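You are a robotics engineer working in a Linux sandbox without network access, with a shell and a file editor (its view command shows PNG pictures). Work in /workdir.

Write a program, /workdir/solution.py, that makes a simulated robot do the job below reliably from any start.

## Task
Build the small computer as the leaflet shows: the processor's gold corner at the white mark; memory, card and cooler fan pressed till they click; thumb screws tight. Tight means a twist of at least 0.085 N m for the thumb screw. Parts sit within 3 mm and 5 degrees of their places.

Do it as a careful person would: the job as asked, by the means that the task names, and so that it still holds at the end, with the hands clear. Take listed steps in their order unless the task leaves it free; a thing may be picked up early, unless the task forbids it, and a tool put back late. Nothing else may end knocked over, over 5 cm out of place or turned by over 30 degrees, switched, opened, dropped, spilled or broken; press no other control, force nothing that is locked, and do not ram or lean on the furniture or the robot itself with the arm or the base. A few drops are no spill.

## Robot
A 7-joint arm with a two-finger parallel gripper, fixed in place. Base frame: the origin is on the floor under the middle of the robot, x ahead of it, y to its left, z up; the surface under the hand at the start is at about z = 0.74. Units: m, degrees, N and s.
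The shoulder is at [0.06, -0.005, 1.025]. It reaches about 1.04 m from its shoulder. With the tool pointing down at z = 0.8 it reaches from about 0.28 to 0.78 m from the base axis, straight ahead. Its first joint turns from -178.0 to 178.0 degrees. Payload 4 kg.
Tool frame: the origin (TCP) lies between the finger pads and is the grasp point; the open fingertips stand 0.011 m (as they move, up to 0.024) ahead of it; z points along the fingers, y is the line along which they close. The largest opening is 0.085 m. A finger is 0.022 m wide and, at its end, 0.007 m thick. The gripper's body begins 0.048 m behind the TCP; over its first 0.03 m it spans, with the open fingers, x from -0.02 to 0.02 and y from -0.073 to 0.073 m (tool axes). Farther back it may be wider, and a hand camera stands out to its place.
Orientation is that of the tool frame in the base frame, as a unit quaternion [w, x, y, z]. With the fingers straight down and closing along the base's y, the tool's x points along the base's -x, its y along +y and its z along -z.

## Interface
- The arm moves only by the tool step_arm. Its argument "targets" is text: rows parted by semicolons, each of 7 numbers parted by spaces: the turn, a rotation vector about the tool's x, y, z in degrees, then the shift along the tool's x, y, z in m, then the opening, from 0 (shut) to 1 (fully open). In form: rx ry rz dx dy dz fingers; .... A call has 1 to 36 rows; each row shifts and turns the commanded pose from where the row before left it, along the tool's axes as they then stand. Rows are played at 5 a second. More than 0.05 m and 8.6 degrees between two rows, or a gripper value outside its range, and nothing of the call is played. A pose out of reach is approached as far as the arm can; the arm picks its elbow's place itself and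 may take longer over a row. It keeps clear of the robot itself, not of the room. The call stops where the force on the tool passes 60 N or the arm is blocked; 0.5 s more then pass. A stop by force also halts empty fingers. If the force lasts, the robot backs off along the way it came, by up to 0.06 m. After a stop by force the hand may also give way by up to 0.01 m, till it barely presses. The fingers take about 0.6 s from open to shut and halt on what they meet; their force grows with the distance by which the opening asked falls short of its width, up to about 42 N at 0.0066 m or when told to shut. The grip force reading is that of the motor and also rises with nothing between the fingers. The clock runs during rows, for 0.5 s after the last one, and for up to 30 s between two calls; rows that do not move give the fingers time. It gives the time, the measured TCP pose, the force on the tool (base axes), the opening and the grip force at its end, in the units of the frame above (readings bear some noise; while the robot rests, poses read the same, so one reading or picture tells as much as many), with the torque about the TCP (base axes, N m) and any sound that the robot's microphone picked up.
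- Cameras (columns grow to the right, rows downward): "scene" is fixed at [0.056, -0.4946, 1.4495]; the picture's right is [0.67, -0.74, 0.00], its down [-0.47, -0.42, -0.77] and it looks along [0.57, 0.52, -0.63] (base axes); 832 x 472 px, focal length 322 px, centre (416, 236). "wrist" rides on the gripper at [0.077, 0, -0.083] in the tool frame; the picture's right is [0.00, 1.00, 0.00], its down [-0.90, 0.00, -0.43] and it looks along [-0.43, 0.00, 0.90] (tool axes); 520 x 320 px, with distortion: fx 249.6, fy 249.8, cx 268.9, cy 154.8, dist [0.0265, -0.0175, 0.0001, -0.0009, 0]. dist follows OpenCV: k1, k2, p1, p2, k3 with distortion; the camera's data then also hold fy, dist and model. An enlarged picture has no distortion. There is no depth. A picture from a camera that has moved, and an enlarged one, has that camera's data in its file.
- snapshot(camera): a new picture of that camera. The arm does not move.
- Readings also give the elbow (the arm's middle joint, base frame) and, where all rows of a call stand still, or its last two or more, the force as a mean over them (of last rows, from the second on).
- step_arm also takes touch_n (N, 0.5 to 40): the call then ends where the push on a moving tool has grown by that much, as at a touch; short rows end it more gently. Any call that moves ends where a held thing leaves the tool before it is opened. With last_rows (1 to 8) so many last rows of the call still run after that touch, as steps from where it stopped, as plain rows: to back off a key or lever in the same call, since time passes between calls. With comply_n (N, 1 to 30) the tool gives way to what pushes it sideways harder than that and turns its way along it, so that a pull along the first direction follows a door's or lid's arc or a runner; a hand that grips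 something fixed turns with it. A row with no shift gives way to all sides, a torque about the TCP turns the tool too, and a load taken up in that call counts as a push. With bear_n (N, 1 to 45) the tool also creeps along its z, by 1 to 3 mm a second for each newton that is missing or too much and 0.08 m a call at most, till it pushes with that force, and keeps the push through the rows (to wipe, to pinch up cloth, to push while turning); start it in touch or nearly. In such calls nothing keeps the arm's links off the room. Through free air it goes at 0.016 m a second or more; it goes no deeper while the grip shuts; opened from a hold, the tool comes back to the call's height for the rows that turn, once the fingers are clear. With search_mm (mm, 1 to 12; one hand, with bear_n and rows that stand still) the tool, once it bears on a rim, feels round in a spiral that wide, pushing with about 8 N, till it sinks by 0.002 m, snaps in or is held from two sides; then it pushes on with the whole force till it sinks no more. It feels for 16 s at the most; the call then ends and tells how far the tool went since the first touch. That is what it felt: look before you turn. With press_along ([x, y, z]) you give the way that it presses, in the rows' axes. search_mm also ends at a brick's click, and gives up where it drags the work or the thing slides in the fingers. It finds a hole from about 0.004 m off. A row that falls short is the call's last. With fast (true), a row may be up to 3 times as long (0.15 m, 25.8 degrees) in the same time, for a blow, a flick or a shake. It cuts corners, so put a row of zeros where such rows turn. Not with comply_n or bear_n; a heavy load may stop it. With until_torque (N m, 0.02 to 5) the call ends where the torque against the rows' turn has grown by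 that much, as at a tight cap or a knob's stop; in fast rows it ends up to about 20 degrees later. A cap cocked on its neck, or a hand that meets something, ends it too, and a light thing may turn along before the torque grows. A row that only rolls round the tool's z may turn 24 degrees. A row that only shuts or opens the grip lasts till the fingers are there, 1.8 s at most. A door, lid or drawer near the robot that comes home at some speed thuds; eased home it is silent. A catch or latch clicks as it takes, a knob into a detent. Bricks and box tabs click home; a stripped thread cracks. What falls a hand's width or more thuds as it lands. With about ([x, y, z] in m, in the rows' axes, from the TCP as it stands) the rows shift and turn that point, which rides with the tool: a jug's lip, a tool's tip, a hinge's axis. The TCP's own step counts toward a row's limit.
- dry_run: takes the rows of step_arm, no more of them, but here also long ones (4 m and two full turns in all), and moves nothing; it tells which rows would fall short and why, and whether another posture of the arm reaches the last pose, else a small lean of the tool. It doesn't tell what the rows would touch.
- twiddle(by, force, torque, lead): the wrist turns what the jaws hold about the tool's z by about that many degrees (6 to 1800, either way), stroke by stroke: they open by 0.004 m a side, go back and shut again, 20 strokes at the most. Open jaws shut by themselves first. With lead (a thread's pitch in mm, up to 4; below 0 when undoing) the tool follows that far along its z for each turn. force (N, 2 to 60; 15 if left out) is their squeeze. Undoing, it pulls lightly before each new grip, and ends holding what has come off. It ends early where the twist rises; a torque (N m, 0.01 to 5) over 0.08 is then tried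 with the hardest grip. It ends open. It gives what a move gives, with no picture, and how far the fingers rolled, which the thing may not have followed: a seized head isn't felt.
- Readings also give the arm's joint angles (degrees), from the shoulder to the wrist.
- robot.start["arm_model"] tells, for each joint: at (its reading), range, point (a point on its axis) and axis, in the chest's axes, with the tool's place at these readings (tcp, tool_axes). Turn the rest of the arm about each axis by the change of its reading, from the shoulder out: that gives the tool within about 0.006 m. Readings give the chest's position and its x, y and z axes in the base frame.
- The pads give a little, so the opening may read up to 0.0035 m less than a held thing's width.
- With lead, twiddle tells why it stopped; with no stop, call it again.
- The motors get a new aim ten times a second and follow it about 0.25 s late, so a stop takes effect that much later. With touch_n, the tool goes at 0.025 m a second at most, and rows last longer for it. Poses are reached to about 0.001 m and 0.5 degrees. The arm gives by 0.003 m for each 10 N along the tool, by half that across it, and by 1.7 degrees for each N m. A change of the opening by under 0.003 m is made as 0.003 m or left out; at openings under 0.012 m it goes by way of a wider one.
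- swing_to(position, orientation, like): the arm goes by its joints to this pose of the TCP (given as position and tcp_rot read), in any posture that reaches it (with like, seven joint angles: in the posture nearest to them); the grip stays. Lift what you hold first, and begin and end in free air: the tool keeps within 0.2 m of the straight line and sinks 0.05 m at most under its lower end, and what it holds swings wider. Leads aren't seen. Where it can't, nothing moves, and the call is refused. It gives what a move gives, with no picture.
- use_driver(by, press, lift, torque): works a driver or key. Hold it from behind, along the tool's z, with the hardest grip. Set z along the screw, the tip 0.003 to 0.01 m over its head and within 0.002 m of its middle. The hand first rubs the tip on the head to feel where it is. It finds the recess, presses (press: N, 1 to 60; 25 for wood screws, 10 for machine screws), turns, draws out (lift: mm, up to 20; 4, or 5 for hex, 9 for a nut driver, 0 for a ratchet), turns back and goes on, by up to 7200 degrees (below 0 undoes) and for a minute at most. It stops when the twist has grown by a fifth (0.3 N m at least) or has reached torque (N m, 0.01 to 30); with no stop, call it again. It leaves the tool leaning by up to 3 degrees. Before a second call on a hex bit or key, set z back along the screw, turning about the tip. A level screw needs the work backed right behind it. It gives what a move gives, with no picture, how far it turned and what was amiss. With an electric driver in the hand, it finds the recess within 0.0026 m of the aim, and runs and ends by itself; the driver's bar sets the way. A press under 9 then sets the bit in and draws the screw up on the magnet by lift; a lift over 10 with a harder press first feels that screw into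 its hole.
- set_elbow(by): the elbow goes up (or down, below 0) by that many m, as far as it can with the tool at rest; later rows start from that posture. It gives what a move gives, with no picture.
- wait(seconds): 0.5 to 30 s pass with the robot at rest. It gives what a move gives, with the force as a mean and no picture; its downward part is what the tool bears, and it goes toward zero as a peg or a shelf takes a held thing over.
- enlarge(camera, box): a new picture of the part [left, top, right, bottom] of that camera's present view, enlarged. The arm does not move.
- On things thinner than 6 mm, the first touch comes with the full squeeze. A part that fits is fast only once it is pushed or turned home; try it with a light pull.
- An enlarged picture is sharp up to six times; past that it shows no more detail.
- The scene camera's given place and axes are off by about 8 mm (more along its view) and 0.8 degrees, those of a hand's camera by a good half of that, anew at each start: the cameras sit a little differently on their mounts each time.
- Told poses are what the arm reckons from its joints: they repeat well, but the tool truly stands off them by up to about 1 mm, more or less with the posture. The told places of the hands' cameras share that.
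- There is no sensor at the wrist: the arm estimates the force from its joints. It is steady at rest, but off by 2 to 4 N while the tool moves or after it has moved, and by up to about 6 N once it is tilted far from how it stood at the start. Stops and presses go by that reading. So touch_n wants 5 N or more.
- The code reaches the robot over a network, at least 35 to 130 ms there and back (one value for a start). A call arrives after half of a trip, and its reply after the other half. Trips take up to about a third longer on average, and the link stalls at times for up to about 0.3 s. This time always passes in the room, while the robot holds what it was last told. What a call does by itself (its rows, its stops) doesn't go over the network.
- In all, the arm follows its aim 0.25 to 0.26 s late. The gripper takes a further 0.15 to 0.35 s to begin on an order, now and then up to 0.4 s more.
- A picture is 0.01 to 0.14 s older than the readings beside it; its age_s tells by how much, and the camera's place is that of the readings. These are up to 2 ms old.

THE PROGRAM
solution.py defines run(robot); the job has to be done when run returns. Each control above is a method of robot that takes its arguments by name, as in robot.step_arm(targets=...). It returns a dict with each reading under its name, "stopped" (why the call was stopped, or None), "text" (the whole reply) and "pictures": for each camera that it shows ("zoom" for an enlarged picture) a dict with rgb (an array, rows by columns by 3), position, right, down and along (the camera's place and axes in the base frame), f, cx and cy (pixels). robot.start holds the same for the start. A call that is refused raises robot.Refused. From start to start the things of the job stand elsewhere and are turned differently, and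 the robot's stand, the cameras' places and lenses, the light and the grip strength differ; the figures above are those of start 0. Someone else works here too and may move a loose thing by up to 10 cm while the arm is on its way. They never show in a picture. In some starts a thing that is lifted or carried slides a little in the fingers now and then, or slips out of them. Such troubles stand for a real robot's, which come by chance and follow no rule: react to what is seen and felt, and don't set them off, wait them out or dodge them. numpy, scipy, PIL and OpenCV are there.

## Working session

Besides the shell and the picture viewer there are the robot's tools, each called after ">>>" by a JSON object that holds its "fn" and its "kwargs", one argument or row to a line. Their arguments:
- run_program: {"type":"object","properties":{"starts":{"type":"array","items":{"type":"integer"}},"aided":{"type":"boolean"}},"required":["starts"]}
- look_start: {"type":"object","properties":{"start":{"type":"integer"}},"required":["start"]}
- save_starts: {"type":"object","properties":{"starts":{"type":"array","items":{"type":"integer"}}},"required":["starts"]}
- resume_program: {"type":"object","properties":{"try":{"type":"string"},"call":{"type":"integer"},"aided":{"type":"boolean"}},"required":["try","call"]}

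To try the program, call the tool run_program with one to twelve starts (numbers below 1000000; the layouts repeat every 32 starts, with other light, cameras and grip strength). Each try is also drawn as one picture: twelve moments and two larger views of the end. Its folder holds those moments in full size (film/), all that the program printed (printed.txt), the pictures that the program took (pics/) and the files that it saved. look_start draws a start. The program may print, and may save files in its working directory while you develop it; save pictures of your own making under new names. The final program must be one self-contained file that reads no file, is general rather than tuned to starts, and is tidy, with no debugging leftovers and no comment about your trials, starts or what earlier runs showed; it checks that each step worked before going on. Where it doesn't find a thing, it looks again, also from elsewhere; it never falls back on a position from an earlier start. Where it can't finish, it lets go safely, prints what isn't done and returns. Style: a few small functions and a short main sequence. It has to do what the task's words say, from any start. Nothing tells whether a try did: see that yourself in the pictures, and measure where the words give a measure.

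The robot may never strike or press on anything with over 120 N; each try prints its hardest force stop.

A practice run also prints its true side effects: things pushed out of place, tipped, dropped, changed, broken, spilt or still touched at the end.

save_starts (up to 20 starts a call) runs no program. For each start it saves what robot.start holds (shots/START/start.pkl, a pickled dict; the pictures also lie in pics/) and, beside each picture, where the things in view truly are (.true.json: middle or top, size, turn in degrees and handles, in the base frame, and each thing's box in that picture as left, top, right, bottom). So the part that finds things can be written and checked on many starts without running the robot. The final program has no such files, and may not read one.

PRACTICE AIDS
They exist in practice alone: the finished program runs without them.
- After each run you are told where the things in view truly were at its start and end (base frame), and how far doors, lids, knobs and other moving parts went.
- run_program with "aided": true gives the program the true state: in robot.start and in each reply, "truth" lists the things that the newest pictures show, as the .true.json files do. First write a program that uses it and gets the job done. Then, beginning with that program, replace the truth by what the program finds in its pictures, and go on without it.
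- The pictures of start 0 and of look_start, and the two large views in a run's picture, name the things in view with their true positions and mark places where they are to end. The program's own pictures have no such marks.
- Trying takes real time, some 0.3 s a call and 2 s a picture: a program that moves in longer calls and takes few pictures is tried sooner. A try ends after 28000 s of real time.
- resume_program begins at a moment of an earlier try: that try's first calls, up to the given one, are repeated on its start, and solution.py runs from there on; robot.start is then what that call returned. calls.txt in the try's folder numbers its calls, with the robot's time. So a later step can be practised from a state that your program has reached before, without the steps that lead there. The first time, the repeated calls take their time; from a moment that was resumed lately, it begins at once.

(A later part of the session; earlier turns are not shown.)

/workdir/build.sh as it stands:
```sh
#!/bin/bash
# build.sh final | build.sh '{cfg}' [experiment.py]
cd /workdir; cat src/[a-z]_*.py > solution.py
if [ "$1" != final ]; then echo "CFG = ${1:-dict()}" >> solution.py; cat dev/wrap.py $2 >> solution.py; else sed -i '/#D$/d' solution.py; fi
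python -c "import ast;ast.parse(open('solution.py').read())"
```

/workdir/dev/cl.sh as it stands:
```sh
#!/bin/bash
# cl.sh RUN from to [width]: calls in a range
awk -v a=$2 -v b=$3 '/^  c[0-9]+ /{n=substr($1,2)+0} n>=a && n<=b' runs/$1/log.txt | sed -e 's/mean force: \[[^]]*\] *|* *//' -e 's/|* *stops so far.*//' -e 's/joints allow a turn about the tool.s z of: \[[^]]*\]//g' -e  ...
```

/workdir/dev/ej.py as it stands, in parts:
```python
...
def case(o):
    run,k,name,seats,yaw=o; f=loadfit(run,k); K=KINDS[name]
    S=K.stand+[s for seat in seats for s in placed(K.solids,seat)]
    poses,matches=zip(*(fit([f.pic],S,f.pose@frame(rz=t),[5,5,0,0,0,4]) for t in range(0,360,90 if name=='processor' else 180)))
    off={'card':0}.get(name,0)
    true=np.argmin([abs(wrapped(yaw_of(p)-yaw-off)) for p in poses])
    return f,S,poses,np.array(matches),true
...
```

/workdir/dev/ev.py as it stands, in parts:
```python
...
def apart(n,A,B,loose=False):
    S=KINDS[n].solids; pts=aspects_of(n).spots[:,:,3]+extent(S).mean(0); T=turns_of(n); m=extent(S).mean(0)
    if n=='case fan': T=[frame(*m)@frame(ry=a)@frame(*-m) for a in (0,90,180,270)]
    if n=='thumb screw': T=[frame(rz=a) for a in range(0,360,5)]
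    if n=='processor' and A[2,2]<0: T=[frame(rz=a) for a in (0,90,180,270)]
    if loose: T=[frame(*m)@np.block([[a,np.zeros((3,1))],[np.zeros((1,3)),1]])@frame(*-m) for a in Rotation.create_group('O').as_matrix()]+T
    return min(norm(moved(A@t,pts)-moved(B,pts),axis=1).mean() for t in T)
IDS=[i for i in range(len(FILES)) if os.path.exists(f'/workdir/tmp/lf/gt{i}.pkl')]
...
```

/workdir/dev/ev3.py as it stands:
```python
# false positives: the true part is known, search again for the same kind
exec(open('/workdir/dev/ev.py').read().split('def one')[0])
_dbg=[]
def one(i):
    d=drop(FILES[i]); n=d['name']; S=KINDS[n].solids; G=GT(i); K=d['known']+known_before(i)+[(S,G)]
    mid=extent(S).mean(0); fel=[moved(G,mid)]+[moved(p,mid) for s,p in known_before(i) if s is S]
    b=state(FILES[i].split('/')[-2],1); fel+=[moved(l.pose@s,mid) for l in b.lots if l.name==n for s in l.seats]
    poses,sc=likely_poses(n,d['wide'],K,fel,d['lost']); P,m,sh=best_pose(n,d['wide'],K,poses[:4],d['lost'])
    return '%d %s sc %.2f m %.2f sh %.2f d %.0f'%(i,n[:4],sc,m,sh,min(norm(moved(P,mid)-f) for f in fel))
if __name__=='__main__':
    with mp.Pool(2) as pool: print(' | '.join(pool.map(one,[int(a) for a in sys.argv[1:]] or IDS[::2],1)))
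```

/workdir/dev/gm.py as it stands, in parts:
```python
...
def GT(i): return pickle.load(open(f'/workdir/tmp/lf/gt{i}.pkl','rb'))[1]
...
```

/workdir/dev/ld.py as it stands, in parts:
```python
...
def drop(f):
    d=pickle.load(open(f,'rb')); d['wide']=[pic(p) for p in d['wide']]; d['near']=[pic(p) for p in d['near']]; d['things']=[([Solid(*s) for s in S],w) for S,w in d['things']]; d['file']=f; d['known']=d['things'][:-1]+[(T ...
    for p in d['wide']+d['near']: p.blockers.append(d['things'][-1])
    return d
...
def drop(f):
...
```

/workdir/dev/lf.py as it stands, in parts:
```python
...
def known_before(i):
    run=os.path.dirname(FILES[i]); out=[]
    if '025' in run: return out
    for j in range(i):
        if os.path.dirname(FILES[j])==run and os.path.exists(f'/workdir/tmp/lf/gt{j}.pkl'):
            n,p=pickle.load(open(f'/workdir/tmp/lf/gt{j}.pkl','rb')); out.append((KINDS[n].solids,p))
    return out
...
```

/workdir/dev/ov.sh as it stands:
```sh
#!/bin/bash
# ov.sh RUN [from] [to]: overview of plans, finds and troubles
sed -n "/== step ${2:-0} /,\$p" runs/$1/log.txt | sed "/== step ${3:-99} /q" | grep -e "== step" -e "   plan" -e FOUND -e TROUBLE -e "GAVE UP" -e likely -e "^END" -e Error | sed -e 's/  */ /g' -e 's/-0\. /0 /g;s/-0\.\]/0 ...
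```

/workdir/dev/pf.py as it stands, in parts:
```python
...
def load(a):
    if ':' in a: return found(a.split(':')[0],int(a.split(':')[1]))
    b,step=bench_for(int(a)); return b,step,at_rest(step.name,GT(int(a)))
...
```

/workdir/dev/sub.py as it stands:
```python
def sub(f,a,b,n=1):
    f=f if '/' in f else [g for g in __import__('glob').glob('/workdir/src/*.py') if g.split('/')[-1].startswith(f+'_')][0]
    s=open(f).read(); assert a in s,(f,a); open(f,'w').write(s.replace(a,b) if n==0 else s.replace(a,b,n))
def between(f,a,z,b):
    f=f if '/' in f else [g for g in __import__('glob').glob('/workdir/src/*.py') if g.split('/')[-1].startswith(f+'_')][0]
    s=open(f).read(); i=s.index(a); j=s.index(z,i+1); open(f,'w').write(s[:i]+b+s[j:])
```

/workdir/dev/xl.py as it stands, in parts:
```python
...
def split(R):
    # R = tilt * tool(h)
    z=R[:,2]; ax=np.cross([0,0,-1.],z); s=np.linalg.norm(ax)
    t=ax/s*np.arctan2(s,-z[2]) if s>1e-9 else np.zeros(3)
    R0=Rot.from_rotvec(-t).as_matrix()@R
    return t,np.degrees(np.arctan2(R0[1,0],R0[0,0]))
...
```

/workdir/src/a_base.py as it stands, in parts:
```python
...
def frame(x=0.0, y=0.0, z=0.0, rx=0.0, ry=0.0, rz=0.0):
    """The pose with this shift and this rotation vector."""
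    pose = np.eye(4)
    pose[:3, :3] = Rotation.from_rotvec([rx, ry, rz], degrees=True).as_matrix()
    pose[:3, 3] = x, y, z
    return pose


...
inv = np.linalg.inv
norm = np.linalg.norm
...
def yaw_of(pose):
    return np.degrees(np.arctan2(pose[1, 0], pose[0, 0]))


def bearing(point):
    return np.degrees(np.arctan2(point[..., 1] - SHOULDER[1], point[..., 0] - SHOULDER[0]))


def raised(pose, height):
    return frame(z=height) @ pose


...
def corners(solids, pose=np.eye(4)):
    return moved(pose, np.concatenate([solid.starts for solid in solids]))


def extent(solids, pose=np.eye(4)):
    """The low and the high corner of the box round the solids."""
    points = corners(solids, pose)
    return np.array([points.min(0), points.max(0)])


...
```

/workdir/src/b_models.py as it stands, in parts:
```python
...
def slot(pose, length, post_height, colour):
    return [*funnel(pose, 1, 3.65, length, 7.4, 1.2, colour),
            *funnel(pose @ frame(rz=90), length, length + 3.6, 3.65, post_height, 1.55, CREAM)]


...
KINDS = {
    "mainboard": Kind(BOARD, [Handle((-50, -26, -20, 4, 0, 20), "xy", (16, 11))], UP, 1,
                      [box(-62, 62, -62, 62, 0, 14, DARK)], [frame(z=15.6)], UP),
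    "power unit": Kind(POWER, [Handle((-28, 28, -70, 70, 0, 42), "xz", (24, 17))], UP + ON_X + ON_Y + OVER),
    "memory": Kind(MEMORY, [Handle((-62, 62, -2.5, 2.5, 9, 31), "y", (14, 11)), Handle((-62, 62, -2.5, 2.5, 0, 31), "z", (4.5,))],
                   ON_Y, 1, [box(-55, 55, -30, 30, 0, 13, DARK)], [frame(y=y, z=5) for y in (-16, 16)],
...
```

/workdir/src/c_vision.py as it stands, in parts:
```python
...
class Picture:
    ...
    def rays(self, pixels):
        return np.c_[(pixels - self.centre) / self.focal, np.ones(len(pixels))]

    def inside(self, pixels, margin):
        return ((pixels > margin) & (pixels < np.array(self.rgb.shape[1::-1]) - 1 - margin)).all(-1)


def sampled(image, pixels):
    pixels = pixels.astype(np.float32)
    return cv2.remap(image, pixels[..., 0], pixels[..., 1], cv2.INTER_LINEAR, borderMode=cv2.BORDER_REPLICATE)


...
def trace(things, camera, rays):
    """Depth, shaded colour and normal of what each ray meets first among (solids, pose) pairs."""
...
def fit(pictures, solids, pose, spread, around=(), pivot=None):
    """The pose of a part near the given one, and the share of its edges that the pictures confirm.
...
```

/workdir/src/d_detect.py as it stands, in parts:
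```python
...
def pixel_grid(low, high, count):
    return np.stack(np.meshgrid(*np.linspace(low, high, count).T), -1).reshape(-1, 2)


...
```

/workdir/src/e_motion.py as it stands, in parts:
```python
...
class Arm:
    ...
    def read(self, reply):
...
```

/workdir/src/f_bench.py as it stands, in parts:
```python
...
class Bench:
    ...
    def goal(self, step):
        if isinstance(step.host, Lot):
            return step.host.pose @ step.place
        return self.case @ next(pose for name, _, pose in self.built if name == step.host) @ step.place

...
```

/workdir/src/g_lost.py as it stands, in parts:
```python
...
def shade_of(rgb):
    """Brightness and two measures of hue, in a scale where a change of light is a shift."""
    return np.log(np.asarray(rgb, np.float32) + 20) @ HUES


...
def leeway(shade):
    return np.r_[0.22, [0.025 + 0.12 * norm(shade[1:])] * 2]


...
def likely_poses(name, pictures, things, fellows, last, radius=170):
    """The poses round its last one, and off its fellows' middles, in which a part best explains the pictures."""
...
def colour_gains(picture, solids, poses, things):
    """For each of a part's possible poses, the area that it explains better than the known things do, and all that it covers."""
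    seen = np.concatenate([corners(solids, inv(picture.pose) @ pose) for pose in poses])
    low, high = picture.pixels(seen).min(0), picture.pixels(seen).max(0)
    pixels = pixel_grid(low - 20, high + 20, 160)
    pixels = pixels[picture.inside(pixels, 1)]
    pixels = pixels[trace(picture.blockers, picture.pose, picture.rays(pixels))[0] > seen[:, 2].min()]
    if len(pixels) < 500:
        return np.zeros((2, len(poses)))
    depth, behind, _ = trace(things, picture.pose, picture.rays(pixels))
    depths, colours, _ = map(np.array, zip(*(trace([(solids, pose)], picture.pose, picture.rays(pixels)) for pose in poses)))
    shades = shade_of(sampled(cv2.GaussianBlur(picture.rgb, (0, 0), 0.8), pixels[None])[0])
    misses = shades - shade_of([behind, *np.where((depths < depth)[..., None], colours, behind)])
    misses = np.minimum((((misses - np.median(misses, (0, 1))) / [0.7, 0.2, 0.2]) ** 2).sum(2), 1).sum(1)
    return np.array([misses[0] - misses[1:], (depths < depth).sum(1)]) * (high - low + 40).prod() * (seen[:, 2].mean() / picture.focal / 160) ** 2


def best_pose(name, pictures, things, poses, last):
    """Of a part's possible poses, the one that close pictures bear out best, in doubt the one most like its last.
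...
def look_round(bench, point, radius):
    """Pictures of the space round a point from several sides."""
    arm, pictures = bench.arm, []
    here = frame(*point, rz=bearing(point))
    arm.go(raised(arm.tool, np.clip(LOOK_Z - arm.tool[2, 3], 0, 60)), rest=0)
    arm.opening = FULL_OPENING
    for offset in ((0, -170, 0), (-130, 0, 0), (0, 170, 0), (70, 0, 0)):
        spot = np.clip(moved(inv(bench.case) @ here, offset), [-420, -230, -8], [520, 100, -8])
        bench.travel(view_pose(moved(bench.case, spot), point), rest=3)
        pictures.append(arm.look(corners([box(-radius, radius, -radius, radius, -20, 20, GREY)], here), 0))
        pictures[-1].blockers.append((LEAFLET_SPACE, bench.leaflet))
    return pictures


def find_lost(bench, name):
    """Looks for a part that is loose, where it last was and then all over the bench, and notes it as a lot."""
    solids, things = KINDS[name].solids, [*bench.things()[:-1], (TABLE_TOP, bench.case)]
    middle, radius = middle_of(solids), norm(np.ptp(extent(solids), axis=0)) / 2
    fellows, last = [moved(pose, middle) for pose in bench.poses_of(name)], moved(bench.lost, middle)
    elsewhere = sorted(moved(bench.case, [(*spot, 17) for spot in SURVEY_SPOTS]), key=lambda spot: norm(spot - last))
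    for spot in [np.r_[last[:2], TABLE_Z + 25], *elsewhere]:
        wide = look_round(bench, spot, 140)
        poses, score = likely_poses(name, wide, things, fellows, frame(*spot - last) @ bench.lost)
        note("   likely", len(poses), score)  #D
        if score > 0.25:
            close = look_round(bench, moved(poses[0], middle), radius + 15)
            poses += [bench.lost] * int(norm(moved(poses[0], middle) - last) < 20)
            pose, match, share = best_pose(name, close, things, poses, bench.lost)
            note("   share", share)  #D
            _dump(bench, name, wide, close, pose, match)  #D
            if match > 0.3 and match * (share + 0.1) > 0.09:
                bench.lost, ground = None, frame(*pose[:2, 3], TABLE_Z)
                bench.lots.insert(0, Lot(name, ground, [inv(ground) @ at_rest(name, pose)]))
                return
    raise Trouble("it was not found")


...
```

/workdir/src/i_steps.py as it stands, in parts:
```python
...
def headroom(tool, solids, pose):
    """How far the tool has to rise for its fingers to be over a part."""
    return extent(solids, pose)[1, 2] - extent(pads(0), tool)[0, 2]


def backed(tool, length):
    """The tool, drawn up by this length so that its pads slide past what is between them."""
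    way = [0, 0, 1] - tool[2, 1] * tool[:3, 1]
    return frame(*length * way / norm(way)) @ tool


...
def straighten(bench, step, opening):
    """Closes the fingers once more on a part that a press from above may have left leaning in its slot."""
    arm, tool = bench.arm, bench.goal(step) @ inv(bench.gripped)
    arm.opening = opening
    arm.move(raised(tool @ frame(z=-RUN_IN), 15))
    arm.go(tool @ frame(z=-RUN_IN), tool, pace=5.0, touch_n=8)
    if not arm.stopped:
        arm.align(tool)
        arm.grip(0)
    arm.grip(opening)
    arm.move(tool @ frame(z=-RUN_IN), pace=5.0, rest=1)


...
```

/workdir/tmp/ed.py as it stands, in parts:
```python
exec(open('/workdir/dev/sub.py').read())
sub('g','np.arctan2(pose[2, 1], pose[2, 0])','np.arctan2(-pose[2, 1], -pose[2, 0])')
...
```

```bash
cd /workdir && cat > tmp/s32.py <<'E'
exec(open('/workdir/dev/ev.py').read().split('def one')[0])
_dbg=[]
d=drop('/workdir/runs/034_start32/lost02.pkl'); n=d['name']; S=KINDS[n].solids; K=d['known']
P=d['pose']; print([colour_gains(p,S,[P,raised(P,2)],K).round(0).tolist() for p in d['near']])
poses,sc=likely_poses(n,d['wide'],K,[],d['lost']); Q,m,sh=best_pose(n,d['near'],K,poses,d['lost']); print(_dbg[-1][:3]); print([ (q[2,:3].round(2),round(yaw_of(q))) for q in _dbg[-1][3]])
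ims=[p.rgb[:320,:520,::-1].astype(np.uint8) for p in d['near']]
cv2.imwrite('/workdir/tmp/a.png',np.vstack([np.hstack(ims[:2]),np.hstack(ims[2:])]))
E
OMP_NUM_THREADS=1 python tmp/s32.py 2>&1 | cut -c1-400 | head
```

```text
[[[-73.0, -90.0], [888.0, 924.0]], [[-94.0, -133.0], [1156.0, 1214.0]], [[-53.0, -74.0], [842.0, 878.0]], [[-13.0, -34.0], [989.0, 1037.0]]]
(array([ -46.81,  -44.91, -149.34, -116.41, -224.49]), array([ 996.26,  983.28, 1175.04, 1109.63, 1219.16]), array([0.52, 0.58, 0.45, 0.47, 0.42]))
[(array([ 0.  ,  0.05, -1.  ]), -104), (array([-0.01, -0.05, -1.  ]), 76), (array([-0.04, -0.1 ,  0.99]), 75), (array([-0.03,  0.06,  1.  ]), -104), (array([ 0.22, -0.07,  0.97]), 76)]
```

View /workdir/tmp/a.png

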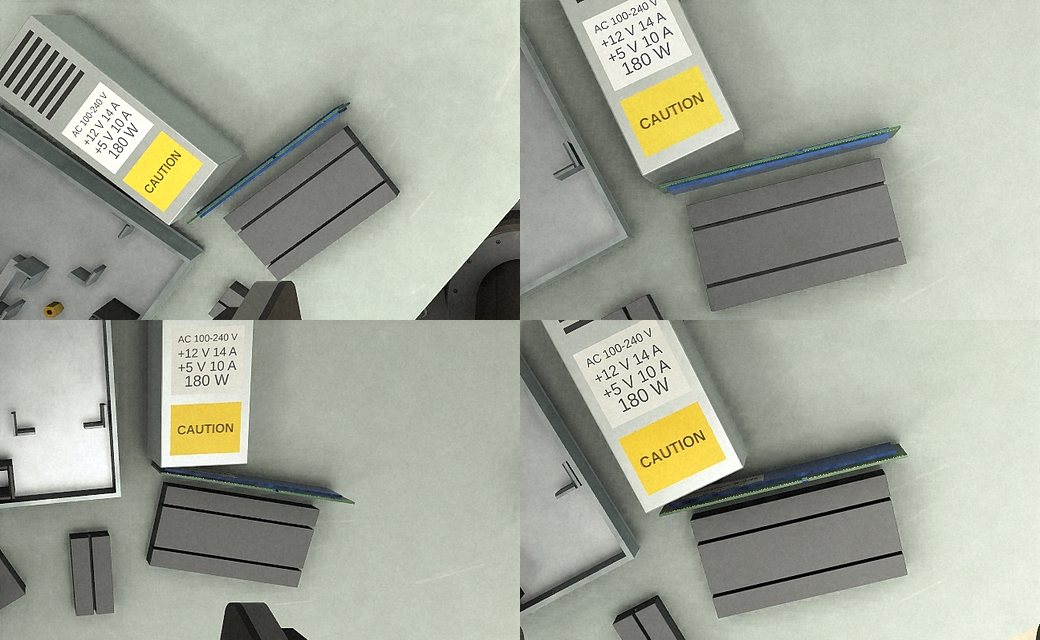

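```bash
cd /workdir && cat > dev/mt2.py <<'E'
# memory tilt over time
import pickle,glob,sys,re,numpy as np
for d in sorted(g for a in sys.argv[1:] for g in glob.glob('/workdir/runs/%s*'%a)):
    T=pickle.load(open(d+'/truth.pkl','rb')); L=[t for n in sorted(T) for t in T[n]]; case=[t for t in L if t['name']=='small computer case'][-1]
    a=np.radians(case['yaw']); R=np.array([[np.cos(a),np.sin(a),0],[-np.sin(a),np.cos(a),0],[0,0,1]]); log=open(d+'/log.txt').read()
    st={int(k):int(c) for k,c in re.findall(r'== step (\d+) .*? after call (\d+)',log)}; steps=re.split('== step ',log)[1:]
    out=[]
    for y in (-28.5,-50.5):
        s=[];
        for n in sorted(T):
            for t in T[n]:
                e=R@(1000*(np.array(t['centre'])-[*case['centre'][:2],0]))-[-62,y,775]
                if t['name']=='blue memory module' and np.linalg.norm(e)<4 and (not s or s[-1][1]!=t['tilt']): s.append((n,t['tilt']))
        out.append(s)
    print(d[-7:],[st.get(k) for k in (7,8,9)],'top',[s.split()[0] for s in steps if 'press_from_above' in s],out)
E
python dev/mt2.py 034 031 | cut -c1-200 | head -24
```

```text
start11 [275, 326, 371] top ['6', '7', '8'] [[(319, 2), (320, 3), (343, 2)], [(364, 1)]]
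start13 [259, 303, 348] top ['5', '7', '8'] [[(296, 0), (297, 3), (315, 2)], [(342, 1)]]
start14 [253, 298, 344] top ['6', '7', '8'] [[(291, 1), (292, 2), (315, 1), (328, 0)], [(338, 1), (417, 0)]]
start16 [262, 295, 329] top ['5'] [[(287, 1), (404, 0)], [(321, 1), (408, 0)]]
start17 [283, 385, 421] top ['6', '7'] [[(378, 1), (379, 2), (494, 1)], [(413, 1), (414, 0)]]
start18 [259, 306, 337] top ['6', '7'] [[(299, 1), (300, 2), (301, 3), (320, 2), (331, 3)], [(330, 0)]]
_start3 [310, 358, 390] top ['6', '7'] [[(351, 1), (384, 0)], [(382, 1), (383, 0)]]
_start7 [309, 344, 392] top ['6', '8'] [[(336, 1), (337, 0), (338, 1), (367, 0)], [(385, 2), (386, 3), (411, 2)]]
start32 [296, 330, 1699] top ['6'] [[(322, 1), (324, 0)], []]
start33 [296, 350, 406] top ['6', '7', '8'] [[(337, 2), (338, 3), (343, 0), (396, 1), (400, 3)], [(391, 1), (392, 3), (399, 0)]]
start34 [341, 374, 407] top ['6'] [[(366, 1), (367, 0)], [(399, 1), (400, 0)]]
start35 [261, 348, 412] top ['6', '7'] [[(335, 0), (336, 2), (341, 0)], [(404, 1), (493, 0)]]
start36 [249, 292, 350] top ['8'] [[(284, 1), (344, 4)], [(336, 0), (337, 1), (343, 0)]]
start37 [324, 381, 431] top ['6', '7', '8'] [[(367, 3), (374, 1), (409, 3), (425, 4)], [(418, 0), (419, 1), (425, 0)]]
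start38 [275, 308, 360] top ['6', '8'] [[(301, 0), (350, 1), (352, 2)], [(346, 1), (347, 2), (353, 1), (461, 0)]]
start39 [343, 400, 451] top ['6', '7', '8'] [[(385, 0), (386, 2), (393, 1), (394, 0), (445, 3)], [(439, 1), (585, 0)]]
start40 [274, 305, 362] top ['6', '8'] [[(297, 1), (299, 0), (351, 1)], [(346, 0), (347, 1), (606, 0)]]
start41 [243, 297, 356] top ['7', '8'] [[(284, 1), (291, 0), (346, 1), (350, 2)], [(342, 1), (349, 0), (350, 1), (373, 0)]]
start42 [248, 303, 361] top ['7', '8'] [[(290, 3), (296, 1), (317, 0), (355, 3)], [(348, 2), (349, 3), (353, 2), (354, 1), (462, 0)]]
start43 [275, 307, 365] top ['6', '8'] [[(299, 1), (301, 0), (359, 3)], [(352, 2), (358, 1), (474, 0)]]
```

```bash
cd /workdir && cat > dev/sh.py <<'E'
# share variants over all dumps (true / false finds)
exec(open('/workdir/dev/ev.py').read().split('def one')[0])
def raw(picture, solids, pose, things):
    poses=[pose]
    seen = np.concatenate([corners(solids, inv(picture.pose) @ pose) for pose in poses])
    low, high = picture.pixels(seen).min(0), picture.pixels(seen).max(0)
    pixels = pixel_grid(low - 20, high + 20, 160)
    pixels = pixels[picture.inside(pixels, 1)]
    pixels = pixels[trace(picture.blockers, picture.pose, picture.rays(pixels))[0] > seen[:, 2].min()]
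    if len(pixels) < 500: return None
    depth, behind, _ = trace(things, picture.pose, picture.rays(pixels))
    depths, colours, _ = map(np.array, zip(*(trace([(solids, pose)], picture.pose, picture.rays(pixels)) for pose in poses)))
    shades = shade_of(sampled(cv2.GaussianBlur(picture.rgb, (0, 0), 0.8), pixels[None])[0])
    model=shade_of([behind, *np.where((depths < depth)[..., None], colours, behind)])
    misses = shades - model; misses-=np.median(misses,(0,1)); k=depths[0]<depth
    return misses[:,k].astype(np.float32),model[:,k].astype(np.float32),(high - low + 40).prod() * (seen[:, 2].mean() / picture.focal / 160) ** 2
def one(f):
    if isinstance(f,int):
        d=drop(FILES[f]); P=pickle.load(open(f'/workdir/tmp/lf/r{f}.pkl','rb')); K=d['known']+known_before(f); off=apart(d['name'],GT(f),P)
    else:
        d=drop(f); P=d['pose']; K=d['known']
        if not d['truth']: return None
        off=norm(1000*np.array(d['truth']['centre'])-extent(KINDS[d['name']].solids,P).mean(0))
    S=KINDS[d['name']].solids; m=fit(d['near'],S,P,[0.01]*6,K)[1]
    return str(f)[-26:],d['name'],off,m,[r for r in (raw(p,S,P,K) for p in d['near']) if r]
if __name__=='__main__':
    F=IDS+sorted(g for r in ('028','031','033','034') for dd in glob.glob('/workdir/runs/%s*'%r) for g in sorted(glob.glob(dd+'/lost*.pkl'))[:24])
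    with mp.Pool(2) as pool: R=[r for r in pool.map(one,F,1) if r]
    pickle.dump(R,open('/workdir/tmp/sh.pkl','wb')); print(len(R))
E
time OMP_NUM_THREADS=1 python dev/sh.py 2>&1 | cut -c1-300 | tail -5
```

```text
Still running in the background as job /tmp/bash_jobs.1000/9d2b7ae7df93 (pid 7813).
```

```bash
cd /workdir && cat /tmp/bash_jobs.1000/9d2b7ae7df93/stdout | tail -3; cat > tmp/sh2.py <<'E'
import pickle,numpy as np
np.set_printoptions(suppress=True,precision=2,linewidth=200)
R=pickle.load(open('/workdir/tmp/sh.pkl','rb'))
def V(kind,tol,sat):
    def f(mi,mo):
        t=np.ones(mo.shape)*tol; t[...,1:]+=sat*np.linalg.norm(mo[...,1:],axis=-1,keepdims=True)
        x=((mi/t)**2).sum(-1)
        return np.minimum(x,1) if kind=='min' else x/(1+x)
    return f
for nm,f in [('old',V('min',[.7,.2,.2],0)),('gm',V('gm',[.7,.2,.2],0)),('gm.5',V('gm',[.5,.15,.15],0)),('gm.3',V('gm',[.35,.1,.1],0)),('minsat',V('min',[.7,.2,.2],.2)),('gmsat',V('gm',[.5,.1,.1],.2)),('gmsat2',V('gm',[.35,.06,.06],.25))]:
    o=[]
    for r in R:
        g=sum((lambda e:(e[0]-e[1]).sum())(f(mi,mo))*a for mi,mo,a in r[4])/4; A=sum(mi.shape[1]*a for mi,mo,a in r[4])/4
        o.append(g/(A+1))
    o=np.array(o); off=np.array([r[2] for r in R]); m=np.array([r[3] for r in R]); v=m*(o+.1); T=np.flatnonzero(off<4); F=np.flatnonzero((off>15)&(m>.3))
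    print(nm,len(T),len(F)); print('  T',' '.join('%s:%.2f/%.2f'%(R[k][1][:3],m[k],o[k]) for k in T[np.argsort(v[T])[:14]])); print('  F',' '.join('%s:%.2f/%.2f(%d)'%(R[k][1][:3],m[k],o[k],off[k]) for k in F[np.argsort(-v[F])[:12]]))
E
python tmp/sh2.py | cut -c1-250 | head -30
```

```text
289
old 225 21
  T mem:0.65/-0.07 mem:0.61/-0.06 mem:0.60/-0.06 mem:0.62/-0.06 mem:0.60/-0.06 mem:0.59/-0.05 pow:0.63/0.05 pow:0.64/0.05 pow:0.66/0.05 pow:0.68/0.05 pow:0.69/0.05 pow:0.69/0.05 pow:0.69/0.05 pow:0.69/0.05
  F mem:0.74/-0.07(15) mem:0.75/-0.09(15) mem:0.61/-0.13(23) mem:0.55/-0.14(23) mem:0.60/-0.14(22) mem:0.56/-0.14(22) mem:0.59/-0.14(22) mem:0.59/-0.14(21) mem:0.60/-0.15(22) dri:0.40/-0.26(81) dri:0.48/-0.28(76) dri:0.51/-0.27(74)
gm 225 21
  T mem:0.65/-0.14 mem:0.60/-0.12 mem:0.59/-0.12 mem:0.62/-0.12 mem:0.61/-0.12 mem:0.60/-0.12 hea:0.53/0.07 pow:0.63/0.04 pow:0.64/0.04 pow:0.66/0.04 pow:0.68/0.04 pow:0.69/0.04 pow:0.69/0.04 pow:0.69/0.04
  F mem:0.61/-0.14(23) mem:0.74/-0.14(15) mem:0.55/-0.16(23) mem:0.59/-0.16(21) dri:0.40/-0.19(81) mem:0.56/-0.17(22) mem:0.60/-0.16(22) mem:0.59/-0.17(22) dri:0.48/-0.20(76) dri:0.51/-0.20(74) mem:0.75/-0.17(15) dri:0.45/-0.22(83)
gm.5 225 21
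  T mem:0.65/-0.10 mem:0.60/-0.09 mem:0.59/-0.09 mem:0.61/-0.09 mem:0.62/-0.09 mem:0.60/-0.09 hea:0.53/0.09 pow:0.63/0.08 pow:0.64/0.08 pow:0.66/0.08 cas:0.61/0.09 pow:0.68/0.08 pow:0.69/0.07 pow:0.69/0.07
  F mem:0.74/-0.11(15) mem:0.61/-0.13(23) mem:0.55/-0.14(23) mem:0.75/-0.13(15) mem:0.59/-0.14(21) mem:0.56/-0.15(22) mem:0.60/-0.14(22) mem:0.59/-0.15(22) mem:0.60/-0.16(22) dri:0.40/-0.24(81) dri:0.48/-0.25(76) dri:0.51/-0.24(74)
gm.3 225 21
  T mem:0.65/-0.07 mem:0.60/-0.06 mem:0.59/-0.06 mem:0.61/-0.06 mem:0.60/-0.06 mem:0.62/-0.06 hea:0.53/0.12 mem:0.60/0.10 cas:0.61/0.10 hea:0.75/0.09 pow:0.63/0.13 pow:0.64/0.13 pow:0.66/0.14 pro:0.36/0.34
  F mem:0.74/-0.07(15) mem:0.75/-0.08(15) mem:0.61/-0.10(23) mem:0.59/-0.10(21) mem:0.59/-0.10(22) mem:0.55/-0.10(23) mem:0.56/-0.11(22) mem:0.60/-0.11(22) mem:0.60/-0.11(22) mem:0.47/-0.24(95) dri:0.40/-0.27(81) mem:0.36/-0.33(99)
minsat 225 21
  T mem:0.65/-0.03 mem:0.60/-0.01 mem:0.61/-0.01 mem:0.59/-0.01 mem:0.62/-0.01 mem:0.60/-0.01 pow:0.63/0.05 pow:0.64/0.05 pow:0.66/0.05 pow:0.68/0.05 pow:0.69/0.05 pow:0.69/0.05 pow:0.69/0.05 pow:0.69/0.05
  F mem:0.61/-0.17(23) mem:0.74/-0.16(15) mem:0.55/-0.19(23) mem:0.59/-0.19(21) mem:0.56/-0.20(22) mem:0.60/-0.19(22) mem:0.59/-0.21(22) dri:0.40/-0.26(81) mem:0.75/-0.19(15) mem:0.60/-0.23(22) dri:0.48/-0.28(76) dri:0.51/-0.27(74)
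gmsat 225 21
  T mem:0.65/0.02 mem:0.59/0.03 mem:0.60/0.03 mem:0.60/0.04 mem:0.61/0.04 mem:0.62/0.04 hea:0.53/0.11 pow:0.63/0.08 pow:0.64/0.08 cas:0.61/0.09 pow:0.66/0.09 pow:0.68/0.08 pow:0.69/0.08 pow:0.68/0.09
  F mem:0.61/-0.12(23) mem:0.55/-0.13(23) mem:0.74/-0.12(15) mem:0.59/-0.14(21) mem:0.56/-0.14(22) mem:0.60/-0.14(22) mem:0.59/-0.15(22) mem:0.75/-0.15(15) mem:0.60/-0.18(22) dri:0.40/-0.24(81) dri:0.48/-0.26(76) dri:0.51/-0.25(74)
gmsat2 225 21
  T mem:0.59/0.08 mem:0.60/0.08 mem:0.60/0.09 mem:0.65/0.07 mem:0.61/0.09 mem:0.62/0.08 cas:0.61/0.10 hea:0.53/0.14 coo:0.55/0.17 pow:0.68/0.12 hea:0.75/0.10 pow:0.63/0.14 pow:0.64/0.14 pow:0.74/0.12
  F mem:0.74/-0.11(15) mem:0.61/-0.11(23) mem:0.55/-0.12(23) mem:0.59/-0.12(21) mem:0.56/-0.13(22) mem:0.60/-0.13(22) mem:0.75/-0.13(15) mem:0.59/-0.14(22) mem:0.47/-0.18(95) mem:0.60/-0.17(22) mem:0.36/-0.23(99) mem:0.41/-0.25(301)
```

```bash
cd /workdir && (CACHE=1 OMP_NUM_THREADS=1 timeout 280 python dev/ev2.py 2>&1 | cut -c1-200 | tail -12); python - <<'E'
exec(open('/workdir/dev/sub.py').read())
sub('g','''    return np.r_[0.22, [0.025 + 0.12 * norm(shade[1:])] * 2]''','''    return [0.22, 0.025, 0.025] + [0, 0.12, 0.12] * norm(shade[..., 1:], axis=-1, keepdims=True)''')
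sub('g','''    misses = shades - shade_of([behind, *np.where((depths < depth)[..., None], colours, behind)])
    misses = np.minimum((((misses - np.median(misses, (0, 1))) / [0.7, 0.2, 0.2]) ** 2).sum(2), 1).sum(1)
    return np.array([misses[0] - misses[1:], (depths < depth).sum(1)])''','''    usual = shade_of([behind, *np.where((depths < depth)[..., None], colours, behind)])
    misses = (shades - usual - np.median(shades - usual, (0, 1))) / (2 * leeway(usual))
    hits = (1 / (1 + (misses ** 2).sum(2))).sum(1)
    return np.array([hits[1:] - hits[0], (depths < depth).sum(1)])''')
E
CACHE=1 OMP_NUM_THREADS=1 timeout 280 python dev/ev2.py 2>&1 | cut -c1-200 | tail -12
```

```text
46 drive err 92.1 m 0.26 sc 0.63 | e [ 47.  22.  92.  99.  87.  85.  94.  88.  37. 104.] miss [  43.  353.    0.  165.  739.  936. 1140.  773.  961. 1072.] m [0.29 0.24 0.26 0.26 0.24 0.25 0.33 0.24 0
77 proces err 1.6 m 0.47 sc 1.53 | e [ 2.  4. 25. 33. 25. 33. 23. 23. 25. 23.] miss [  0.   8. 101.  93. 117.  78. 148. 116. 134. 150.] m [0.36 0.32 0.22 0.26 0.27 0.31 0.17 0.22 0.25 0.22]
82 memory err 14.5 m 0.35 sc 1.21 | e [11. 14. 90. 24.] miss [ 21.   0. 264. 534.] m [0.4  0.31 0.37 0.37]
ok<1.5 78 ok<3 79 of 81 t 6.5 min sc [0.84 0.89 0.9  0.94 0.94 0.96 0.98 0.98] min m [0.36 0.47 0.47 0.48 0.51 0.52 0.53 0.54]
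share [(28, 'pow', np.float64(0.11), np.float64(0.75)), (14, 'pow', np.float64(0.13), np.float64(0.8)), (69, 'pow', np.float64(0.14), np.float64(0.84)), (41, 'pow', np.float64(0.15), np.float64(0.88))
46 drive err 44.8 m 0.32 sc 0.63 | e [ 47.  22.  92.  99.  87.  85.  94.  88.  37. 104.] miss [  0. 200.  82. 220. 521. 641. 755. 538. 616. 866.] m [0.29 0.24 0.26 0.26 0.24 0.25 0.33 0.24 0.34 0.28]
77 proces err 1.6 m 0.47 sc 1.53 | e [ 2.  4. 25. 33. 25. 33. 23. 23. 25. 23.] miss [  0.  21. 136.  97. 153.  84. 174. 152. 196. 183.] m [0.36 0.32 0.22 0.26 0.27 0.31 0.17 0.22 0.25 0.22]
82 memory err 11.4 m 0.40 sc 1.21 | e [11. 14. 90. 24.] miss [  0.  24. 152. 422.] m [0.4  0.31 0.37 0.37]
ok<1.5 78 ok<3 79 of 81 t 6.7 min sc [0.84 0.89 0.9  0.94 0.94 0.96 0.98 0.98] min m [0.36 0.47 0.47 0.48 0.51 0.52 0.53 0.54]
share [(14, 'pow', np.float64(0.16), np.float64(0.8)), (28, 'pow', np.float64(0.21), np.float64(0.75)), (69, 'pow', np.float64(0.22), np.float64(0.84)), (78, 'hea', np.float64(0.24), np.float64(0.87))
```

```bash
cd /workdir && OMP_NUM_THREADS=1 timeout 560 python dev/ev3.py 2>&1 | tr '|' '\n' | awk '{print $6*($8+0.1), $0}' | sort -rn | head -12 | cut -c1-100
```

```text
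0.102  62 thum sc 0.18 m 0.85 sh 0.02 d 28 
0.066  26 memo sc 0.85 m 0.66 sh 0.00 d 2 
0.0576  70 cage sc 1.05 m 0.64 sh -0.01 d 33 
0.056  46 driv sc 0.49 m 0.35 sh 0.06 d 22 
0.054  50 heat sc 0.92 m 0.90 sh -0.04 d 0 
0.0531  29 cage sc 0.85 m 0.59 sh -0.01 d 1 
0.0451  57 thum sc 0.13 m 0.41 sh 0.01 d 68 
0.0441  52 card sc 0.68 m 0.49 sh -0.01 d 180 
0.0434  42 cage sc 0.64 m 0.62 sh -0.03 d 0 
0.043  75 thum sc 0.23 m 0.43 sh -0.00 d 8 
0.039  44 case sc 0.26 m 0.78 sh -0.05 d 1 
0.0365  64 heat sc 0.96 m 0.73 sh -0.05 d 1 
```

```bash
cd /workdir && python - <<'E'
exec(open('/workdir/dev/sub.py').read())
sub('g','match * (share + 0.1) > 0.09','match * share > 0.03')
sub('g','''    """Pictures of the space round a point from several sides."""''','''    """Pictures of the space round a point from several sides, other ones each time."""''')
sub('g','here = frame(*point, rz=bearing(point))','here = frame(*point, rz=bearing(point) + np.random.uniform(-25, 25))')
sub('g','(0, 170, 0), (70, 0, 0))','(0, 170, 0), (110, 0, 0))')
sub('i','''    """Closes the fingers once more on a part that a press from above may have left leaning in its slot."""
    arm, tool = bench.arm, bench.goal(step) @ inv(bench.gripped)
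''','''    """Closes the fingertips once more on a part that a press from above may have left leaning in its slot."""
    arm, tool = bench.arm, bench.goal(step) @ inv(bench.gripped)
    tool = backed(tool, headroom(tool, KINDS[step.name].solids, bench.goal(step)) - 8)
''')
E
grep -n "SEARCH" runs/034_start32/log.txt | head -3; ./build.sh 'dict(count=1, resume="/workdir/runs/034_start32/find02.pkl")' dev/e8.py; grep -n "def _save" -A3 dev/wrap.py | cut -c200-500
```

```text
204:   SEARCH 1 after call 148
465:   SEARCH 2 after call 345
578:   SEARCH 10 after call 494



n, p) for n, _, p in bench.built]), open(file or 'state%02d.pkl' % k, 'wb'))
```

>>> {"fn": "resume_program", "kwargs": {
  "try": "034_start32",
  "call": 345,
  "aided": true
}}

```text
start 32: the program ran to its end; ended at 4716 s after 1462 calls; force stops 0; side effects: mini ram on the floor; picture: runs/035_start32/film.png
truly, at the start (base frame, m): small mainboard middle [0.582, 0.369, 0.768], turned -102.0 degrees; new processor middle [0.318, 0.219, 0.756], turned -98.0 degrees; small heatsink middle [0.412, 0.343, 0.757], turned 149.0 degrees; slim power unit middle [0.51, -0.156, 0.761], turned -93.0 degrees; twin drive cage middle [0.721, -0.215, 0.763], turned 124.0 degrees; small hard drive middle [0.644, -0.339, 0.78], turned -111.0 degrees; small hard drive middle [0.632, -0.371, 0.78], turned -111.0 degrees; white case fan middle [0.409, -0.421, 0.77], turned -38.0 degrees; thumb screw middle [0.32, 0.069, 0.763], turned -62.0 degrees; thumb screw middle [0.34, 0.032, 0.763], turned -62.0 degrees; thumb screw middle [0.359, -0.005, 0.763], turned -62.0 degrees; cooler fan middle [0.416, 0.493, 0.747], turned -117.0 degrees; blue memory module middle [0.364, -0.177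, 0.76], turned -105.0 degrees; blue memory module middle [0.395, -0.185, 0.76], turned -105.0 degrees; network card middle [0.353, -0.086, 0.769], turned -90.0 degrees; processor rest middle [0.318, 0.219, 0.747], turned -98.0 degrees
truly, at the end (base frame, m): small mainboard middle [0.528, 0.125, 0.77], turned -90.0 degrees; small heatsink middle [0.547, 0.112, 0.782], turned -90.0 degrees; slim power unit middle [0.51, -0.156, 0.761], turned -93.0 degrees; twin drive cage middle [0.721, -0.215, 0.763], turned 124.0 degrees; small hard drive middle [0.644, -0.339, 0.78], turned -111.0 degrees; small hard drive middle [0.632, -0.371, 0.78], turned -111.0 degrees; white case fan middle [0.409, -0.421, 0.77], turned -38.0 degrees; thumb screw middle [0.452, 0.202, 0.765], turned -54.0 degrees; thumb screw middle [0.573, 0.048, 0.765], turned -79.0 degrees; thumb screw middle [0.359, -0.005, 0.763], turned -62.0 degrees; cooler fan middle [0.547, 0.112, 0.801], turned -180.0 degrees; blue memory module middle [0.49, 0.119, 0.775], turned -90.0 degrees; network card middle [0.566, 0.187, 0.784], turned -90.0 degrees; board rest middle [0.582, 0.369, 0.747], turned -102.0 degrees
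gave up 8 memory
```

```bash
cd /workdir && dev/ov.sh 035_start32 8 9 170 | head -16; dev/cl.sh 035_start32 362 385 170 | head -50
```

```text
== step 8 memory after call 346 cpu 1
 likely 4 0.82
 FOUND 1 memory [249 -100 8] up [0 -0.02 -1 ] m 0.54 true off [0.1 -0.9 -1.3] tilt 180 179 yaw -104.0 -104
 plan TABLE [0 -1 0] hold [13.81 -16.76 -11.66] [0.16 0.69 0.7 ] lean 45 46 [9.17 10 6.78 21.17] cost 92 cpu 2.1
 likely 1 1.99
 FOUND 2 memory [346 -23 -5] up [0 -1 -0.01] m 0.8 true off [-0.1 -1.1 -1.1] tilt 90 91 yaw -34.0 -34
 plan STAND [-1 0 0] hold [-9.21 -21.14 15.5 ] [0.71 0.71 0 ] lean 45 45 [31 4.5 0 43 ] cost 61 cpu 1.8
TROUBLE Slippedit slipped out of the fingers call 474
 likely 10 0.58
 FOUND 3 memory [235 -171 5] up [-0.1 0 -0.99] m 0.35 true off [-248.9 13.5 -725.2] tilt 175 174 yaw 179.0 74
 likely 10 0.39
 FOUND 4 memory [246 -125 28] up [0 0.11 -0.99] m 0.29 true off [-291.8 21.8 -748.5] tilt 175 174 yaw 175.0 73
 likely 10 0.8
 FOUND 5 memory [-61 -31 33] up [0.09 -0.04 1 ] m 0.64 true off [2.4 0.1 -6.3] tilt 0 6 yaw -90.0 -91
 likely 10 0.65
 FOUND 6 memory [274 192 23] up [0 -0.07 -1 ] m 0.42 true off [-220.5 335.4 3.5] tilt 0 176 yaw -90.0 34
 c363 1052s go<travel<look_round 11 [ 490.1 -215.6 1044.8] F [0.0 2.0 1.5] w 85.1 g 0.1 
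 share 0.12
 FOUND 1 memory [ 249. -100. 8.] up [ 0. -0.02 -1. ] m 0.54 ('true off' array([ 0.1 -0.9 -1.3]) 'tilt' 180 179 'yaw' -104.0 -104)
 plan ('TABLE' array([ 0. -1. 0.])) hold [ 13.81 -16.76 -11.66] [0.16 0.69 0.7 ] lean 45 46 [ 9.17 10. 6.78 21.17] cost 92
 c365 1066s go<travel<approach 30 [ 449.9 -208. 844.9] F [-0.5 0.3 -0.4] w 41.6 g 0.0 
 fit#6 approach d [-0.51 -1.36 -0.03 0 0. 0.85] m 0.41
 c367 1068s go<move<approach 3 [ 450.8 -207.5 810. ] F [-0.8 0.6 1.6] w 21.6 g 0.0 
 c368 1071s go<take 10 t8 [ 435.5 -208. 785.4] F [0.3 0.8 0.4] w 21.6 g 0.1 
 c369 1072s go<move<align 3 [ 432.8 -207.7 782.9] F [0.3 0.6 1.2] w 21.6 g 0.0 
felt [ 0.07 0.16 -0.13 -0.03 -0.27 -0.36]
 c370 1074s grip<take 3 [ 432.7 -207.6 782.8] F [-1.4 0.0 1.8] w 1.2 g 42.4 
 c371 1076s shift<take 8 t20 [ 432.7 -207.4 807.7] F [-0.4 -0.4 -1.9] w 1.2 g 42.2 
 c372 1084s go<travel<put_down 36 [ 494.6 -312.6 789.1] F [1.6 -0.5 0.9] w 1.2 g 41.7 
 c373 1086s shift<set_down<put_down 12 t7 [ 494.7 -313.7 775.9] F [0.7 1.7 3.0] w 1.6 g 42.4 STOP stopped in row 8: TOUCH
 c374 1088s grip<release<set_down 3 [ 494.9 -312. 775.9] F [0.9 -0.1 1.2] w 12.9 g 0.1 
 c375 1090s go<release<set_down 8 [ 481.8 -324.9 793. ] F [2.7 0.8 0.4] w 12.9 g 0.1 
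 SEARCH 2 after call 375
 c376 1091s go<look_round<find_lost 2 [ 481.8 -324.9 853.1] F [1.1 1.0 0.7] w 12.9 g 0.1 
 c377 1095s go<travel<look_round 16 [ 435.7 -424.3 1044.6] F [0.0 0.3 -0.6] w 85.1 g 0.0 
 c379 1098s go<travel<look_round 11 [ 345.3 -231.6 1044.1] F [1.4 0.1 0.7] w 85.1 g 0.0 
 c381 1101s go<travel<look_round 12 [ 504.6 -110.1 1046.1] F [1.3 1.2 -0.4] w 85.1 g 0.1 
 c383 1104s go<travel<look_round 11 [ 575.4 -292.5 1044.4] F [0.6 0.2 1.5] w 85.1 g 0.1 
 likely 1 1.99
 c385 1117s go<look_round<find_lost 1 [ 575.4 -292.5 1044.4] F [0.9 0.4 1.5] w 85.1 g 0.0 
```

```bash
cd /workdir && dev/cl.sh 035_start32 393 476 150 | grep -v -e "fit#" -e "move<align" | cut -c1-140 | head -70
```

```text
 c394 1144s go<travel<approach 14 [ 473.2 -271.6 845. ] F [0.7 0.6 0.9] w 63.3 g 0.0 
 c396 1146s go<move<approach 4 [ 472.7 -272.9 791.5] F [0.8 -0.1 2.7] w 34.5 g 0.0 
 c397 1149s go<take 11 t8 [ 488.2 -282.5 767.6] F [0.0 1.4 2.0] w 34.5 g 0.2 
 c399 1152s shift<take 17 t5 [ 487.4 -282. 764.4] F [1.6 1.8 1.6] w 34.5 g 0.0 STOP stopped in row 10: TOUCH
felt [ 0.15 -0.45 -0.77 -0.08 -0.37 0.16]
 c400 1154s grip<take 3 [ 487. -282.4 764.6] F [1.4 0.5 1.3] w 30.8 g 17.9 
 c401 1156s shift<take 8 t20 [ 487.6 -282.3 789.1] F [1.2 0.6 -0.6] w 30.8 g 17.5 
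 c402 1164s go<travel<insert 29 [ 384. -181.4 849.7] F [-0.1 -0.7 -0.1] w 30.8 g 17.9 
held [-0.76 0.16 -0.89 0.23 -0.28 1.88] 0.78
 c408 1172s shift<lower<insert 12 t7 [ 381.7 -180.2 830. ] F [0.1 -0.3 1.9] w 30.8 g 18.0 STOP stopped in row 8: TOUCH
depth [-4.88 0.02 -0.2 -0.27 -0.07 0.09]
 c409 1174s shift<insert<insert 4 [ 381.3 -180.3 837.7] F [-0.5 -0.7 -0.3] w 30.8 g 17.8 
 c410 1176s go<move<insert 7 [ 381.5 -179.6 850.9] F [0.1 -1.0 -1.5] w 30.8 g 17.6 
held [-0.7 0.19 -0.85 0.24 -0.16 2.22] 0.77
 c416 1184s shift<lower<insert 11 t7 [ 381. -180.6 830. ] F [-0.6 -0.9 2.2] w 30.8 g 17.6 STOP stopped in row 7: TOUCH
depth [-4.96 -0.12 -0.46 0.1 0.17 0.09]
 c417 1186s shift<insert<insert 4 [ 380.8 -180.7 837.9] F [0.6 -1.7 -1.4] w 30.8 g 17.7 
 c418 1188s go<move<insert 7 [ 380.3 -180. 850.5] F [1.3 -0.3 0.9] w 30.8 g 17.3 
held [-0.7 0.21 -0.84 0.21 -0.26 2.29] 0.77
 c424 1196s shift<lower<insert 12 t7 [ 381.4 -181.2 829.7] F [-1.9 -0.1 1.1] w 30.8 g 17.5 STOP stopped in row 8: TOUCH
depth [-4.6 -0.66 -0.81 0.08 0.07 -0.07]
 c425 1197s shift<insert<insert 4 [ 381. -180.8 837.8] F [-1.3 -1.7 -0.3] w 30.8 g 17.8 
 c426 1199s go<move<insert 7 [ 380.8 -180.6 850.4] F [0.6 -0.1 -1.9] w 30.8 g 17.6 
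held [-0.71 0.19 -0.87 0.24 -0.19 2.24] 0.77
 c432 1207s shift<lower<insert 12 t7 [ 381.1 -179.7 830. ] F [-1.6 -0.4 1.2] w 30.8 g 17.8 STOP stopped in row 7: TOUCH
depth [-4.87 -0.07 0.25 0.2 0.06 -0.02]
 c433 1209s shift<insert<insert 4 [ 381.3 -179.1 838.5] F [-0.2 0.3 -0.5] w 30.8 g 18.0 
 c434 1211s go<move<insert 7 [ 380.8 -180.7 849.5] F [-0.5 0.7 -0.7] w 30.8 g 17.9 
held [-0.7 0.22 -0.85 0.25 -0.21 2.38] 0.77
 c442 1222s shift<lower<insert 12 t7 [ 379.9 -180.3 829.9] F [-0.2 0.7 3.4] w 30.8 g 17.4 STOP stopped in row 7: TOUCH
depth [-4.79 1.19 -0.47 0.05 0.05 -0.04]
 c443 1223s shift<insert<insert 4 [ 379.4 -180.3 838.2] F [-0.6 1.1 -0.4] w 30.8 g 17.6 
 c444 1225s go<move<insert 7 [ 381.2 -180.4 850.5] F [-0.2 -1.3 -1.1] w 30.8 g 17.5 
held [-0.7 0.21 -0.84 0.24 -0.23 2.33] 0.77
 c451 1234s shift<lower<insert 11 t7 [ 381.2 -180.4 830. ] F [-1.2 -0.8 2.8] w 30.8 g 17.4 STOP stopped in row 7: TOUCH
depth [-4.96 -0.23 -0.03 0.03 0.17 0.03]
 c452 1251s lower<insert<insert 4 {'bear_n': 10 'search_mm': 3} [ 381.7 -180.7 821.5] F [0.2 -0.6 8.0] w 30.8 g 17.4 | the tool went since t
 c453 1252s shift<lower<insert 3 [ 382.5 -180.1 821.6] F [-0.1 -0.4 0.6] w 30.8 g 17.2 
searched [ 3.34 -1.03 1.1 1.1 -0.21 0.53]
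held [-0.56 0.21 7.58 -0.64 -0.86 2.42] 0.73
 c457 1258s shift<insert<insert 4 [ 382.1 -179.7 829.4] F [0.6 -0.1 -2.1] w 30.8 g 17.5 
 c458 1260s go<move<insert 7 [ 381.5 -180.6 841.7] F [-0.1 -0.8 -0.5] w 30.8 g 17.1 
held [-0.24 0.12 7.45 -0.62 -0.38 2.5 ] 0.75
 c467 1271s shift<lower<insert 12 t7 [ 381.6 -180.6 821.6] F [-0.3 -0.4 2.0] w 30.8 g 17.9 STOP stopped in row 7: TOUCH
depth [-4.73 0.48 -0.04 -0.21 0.18 -0.36]
 c468 1288s lower<insert<insert 4 {'bear_n': 10 'search_mm': 3} [ 381.7 -181.6 814.4] F [0.4 -2.2 7.7] w 30.8 g 20.1 | the tool went since t
 c469 1290s shift<lower<insert 4 [ 381. -180.9 815.3] F [0.2 -1.2 -0.5] w 30.8 g 19.7 
searched [ 1.48 1.51 0.3 1.9 0.31 -0.19]
held [-1.23 -0.11 14.89 -0.49 -1.76 0.98] 0.76
 c473 1296s shift<insert<insert 4 [ 381. -181.5 823.6] F [-1.1 -0.9 -0.9] w 30.8 g 20.1 
 c474 1297s go<move<insert 7 [ 382.6 -180.2 834.3] F [-1.0 -1.1 -0.9] w 28.1 g 0.2 STOP stopped in row 4: the held thing left the tool; the 
TROUBLE Slipped('it slipped out of the fingers') call 474
 c475 1299s grip<let_go 3 [ 382.6 -180.1 834.2] F [-0.9 -1.3 -0.6] w 33.1 g 0.0 | heard: thud thud
 c476 1301s shift<let_go 7 [ 400.1 -185.8 851.3] F [-1.5 -1.0 -0.1] w 33.1 g 0.1 
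```

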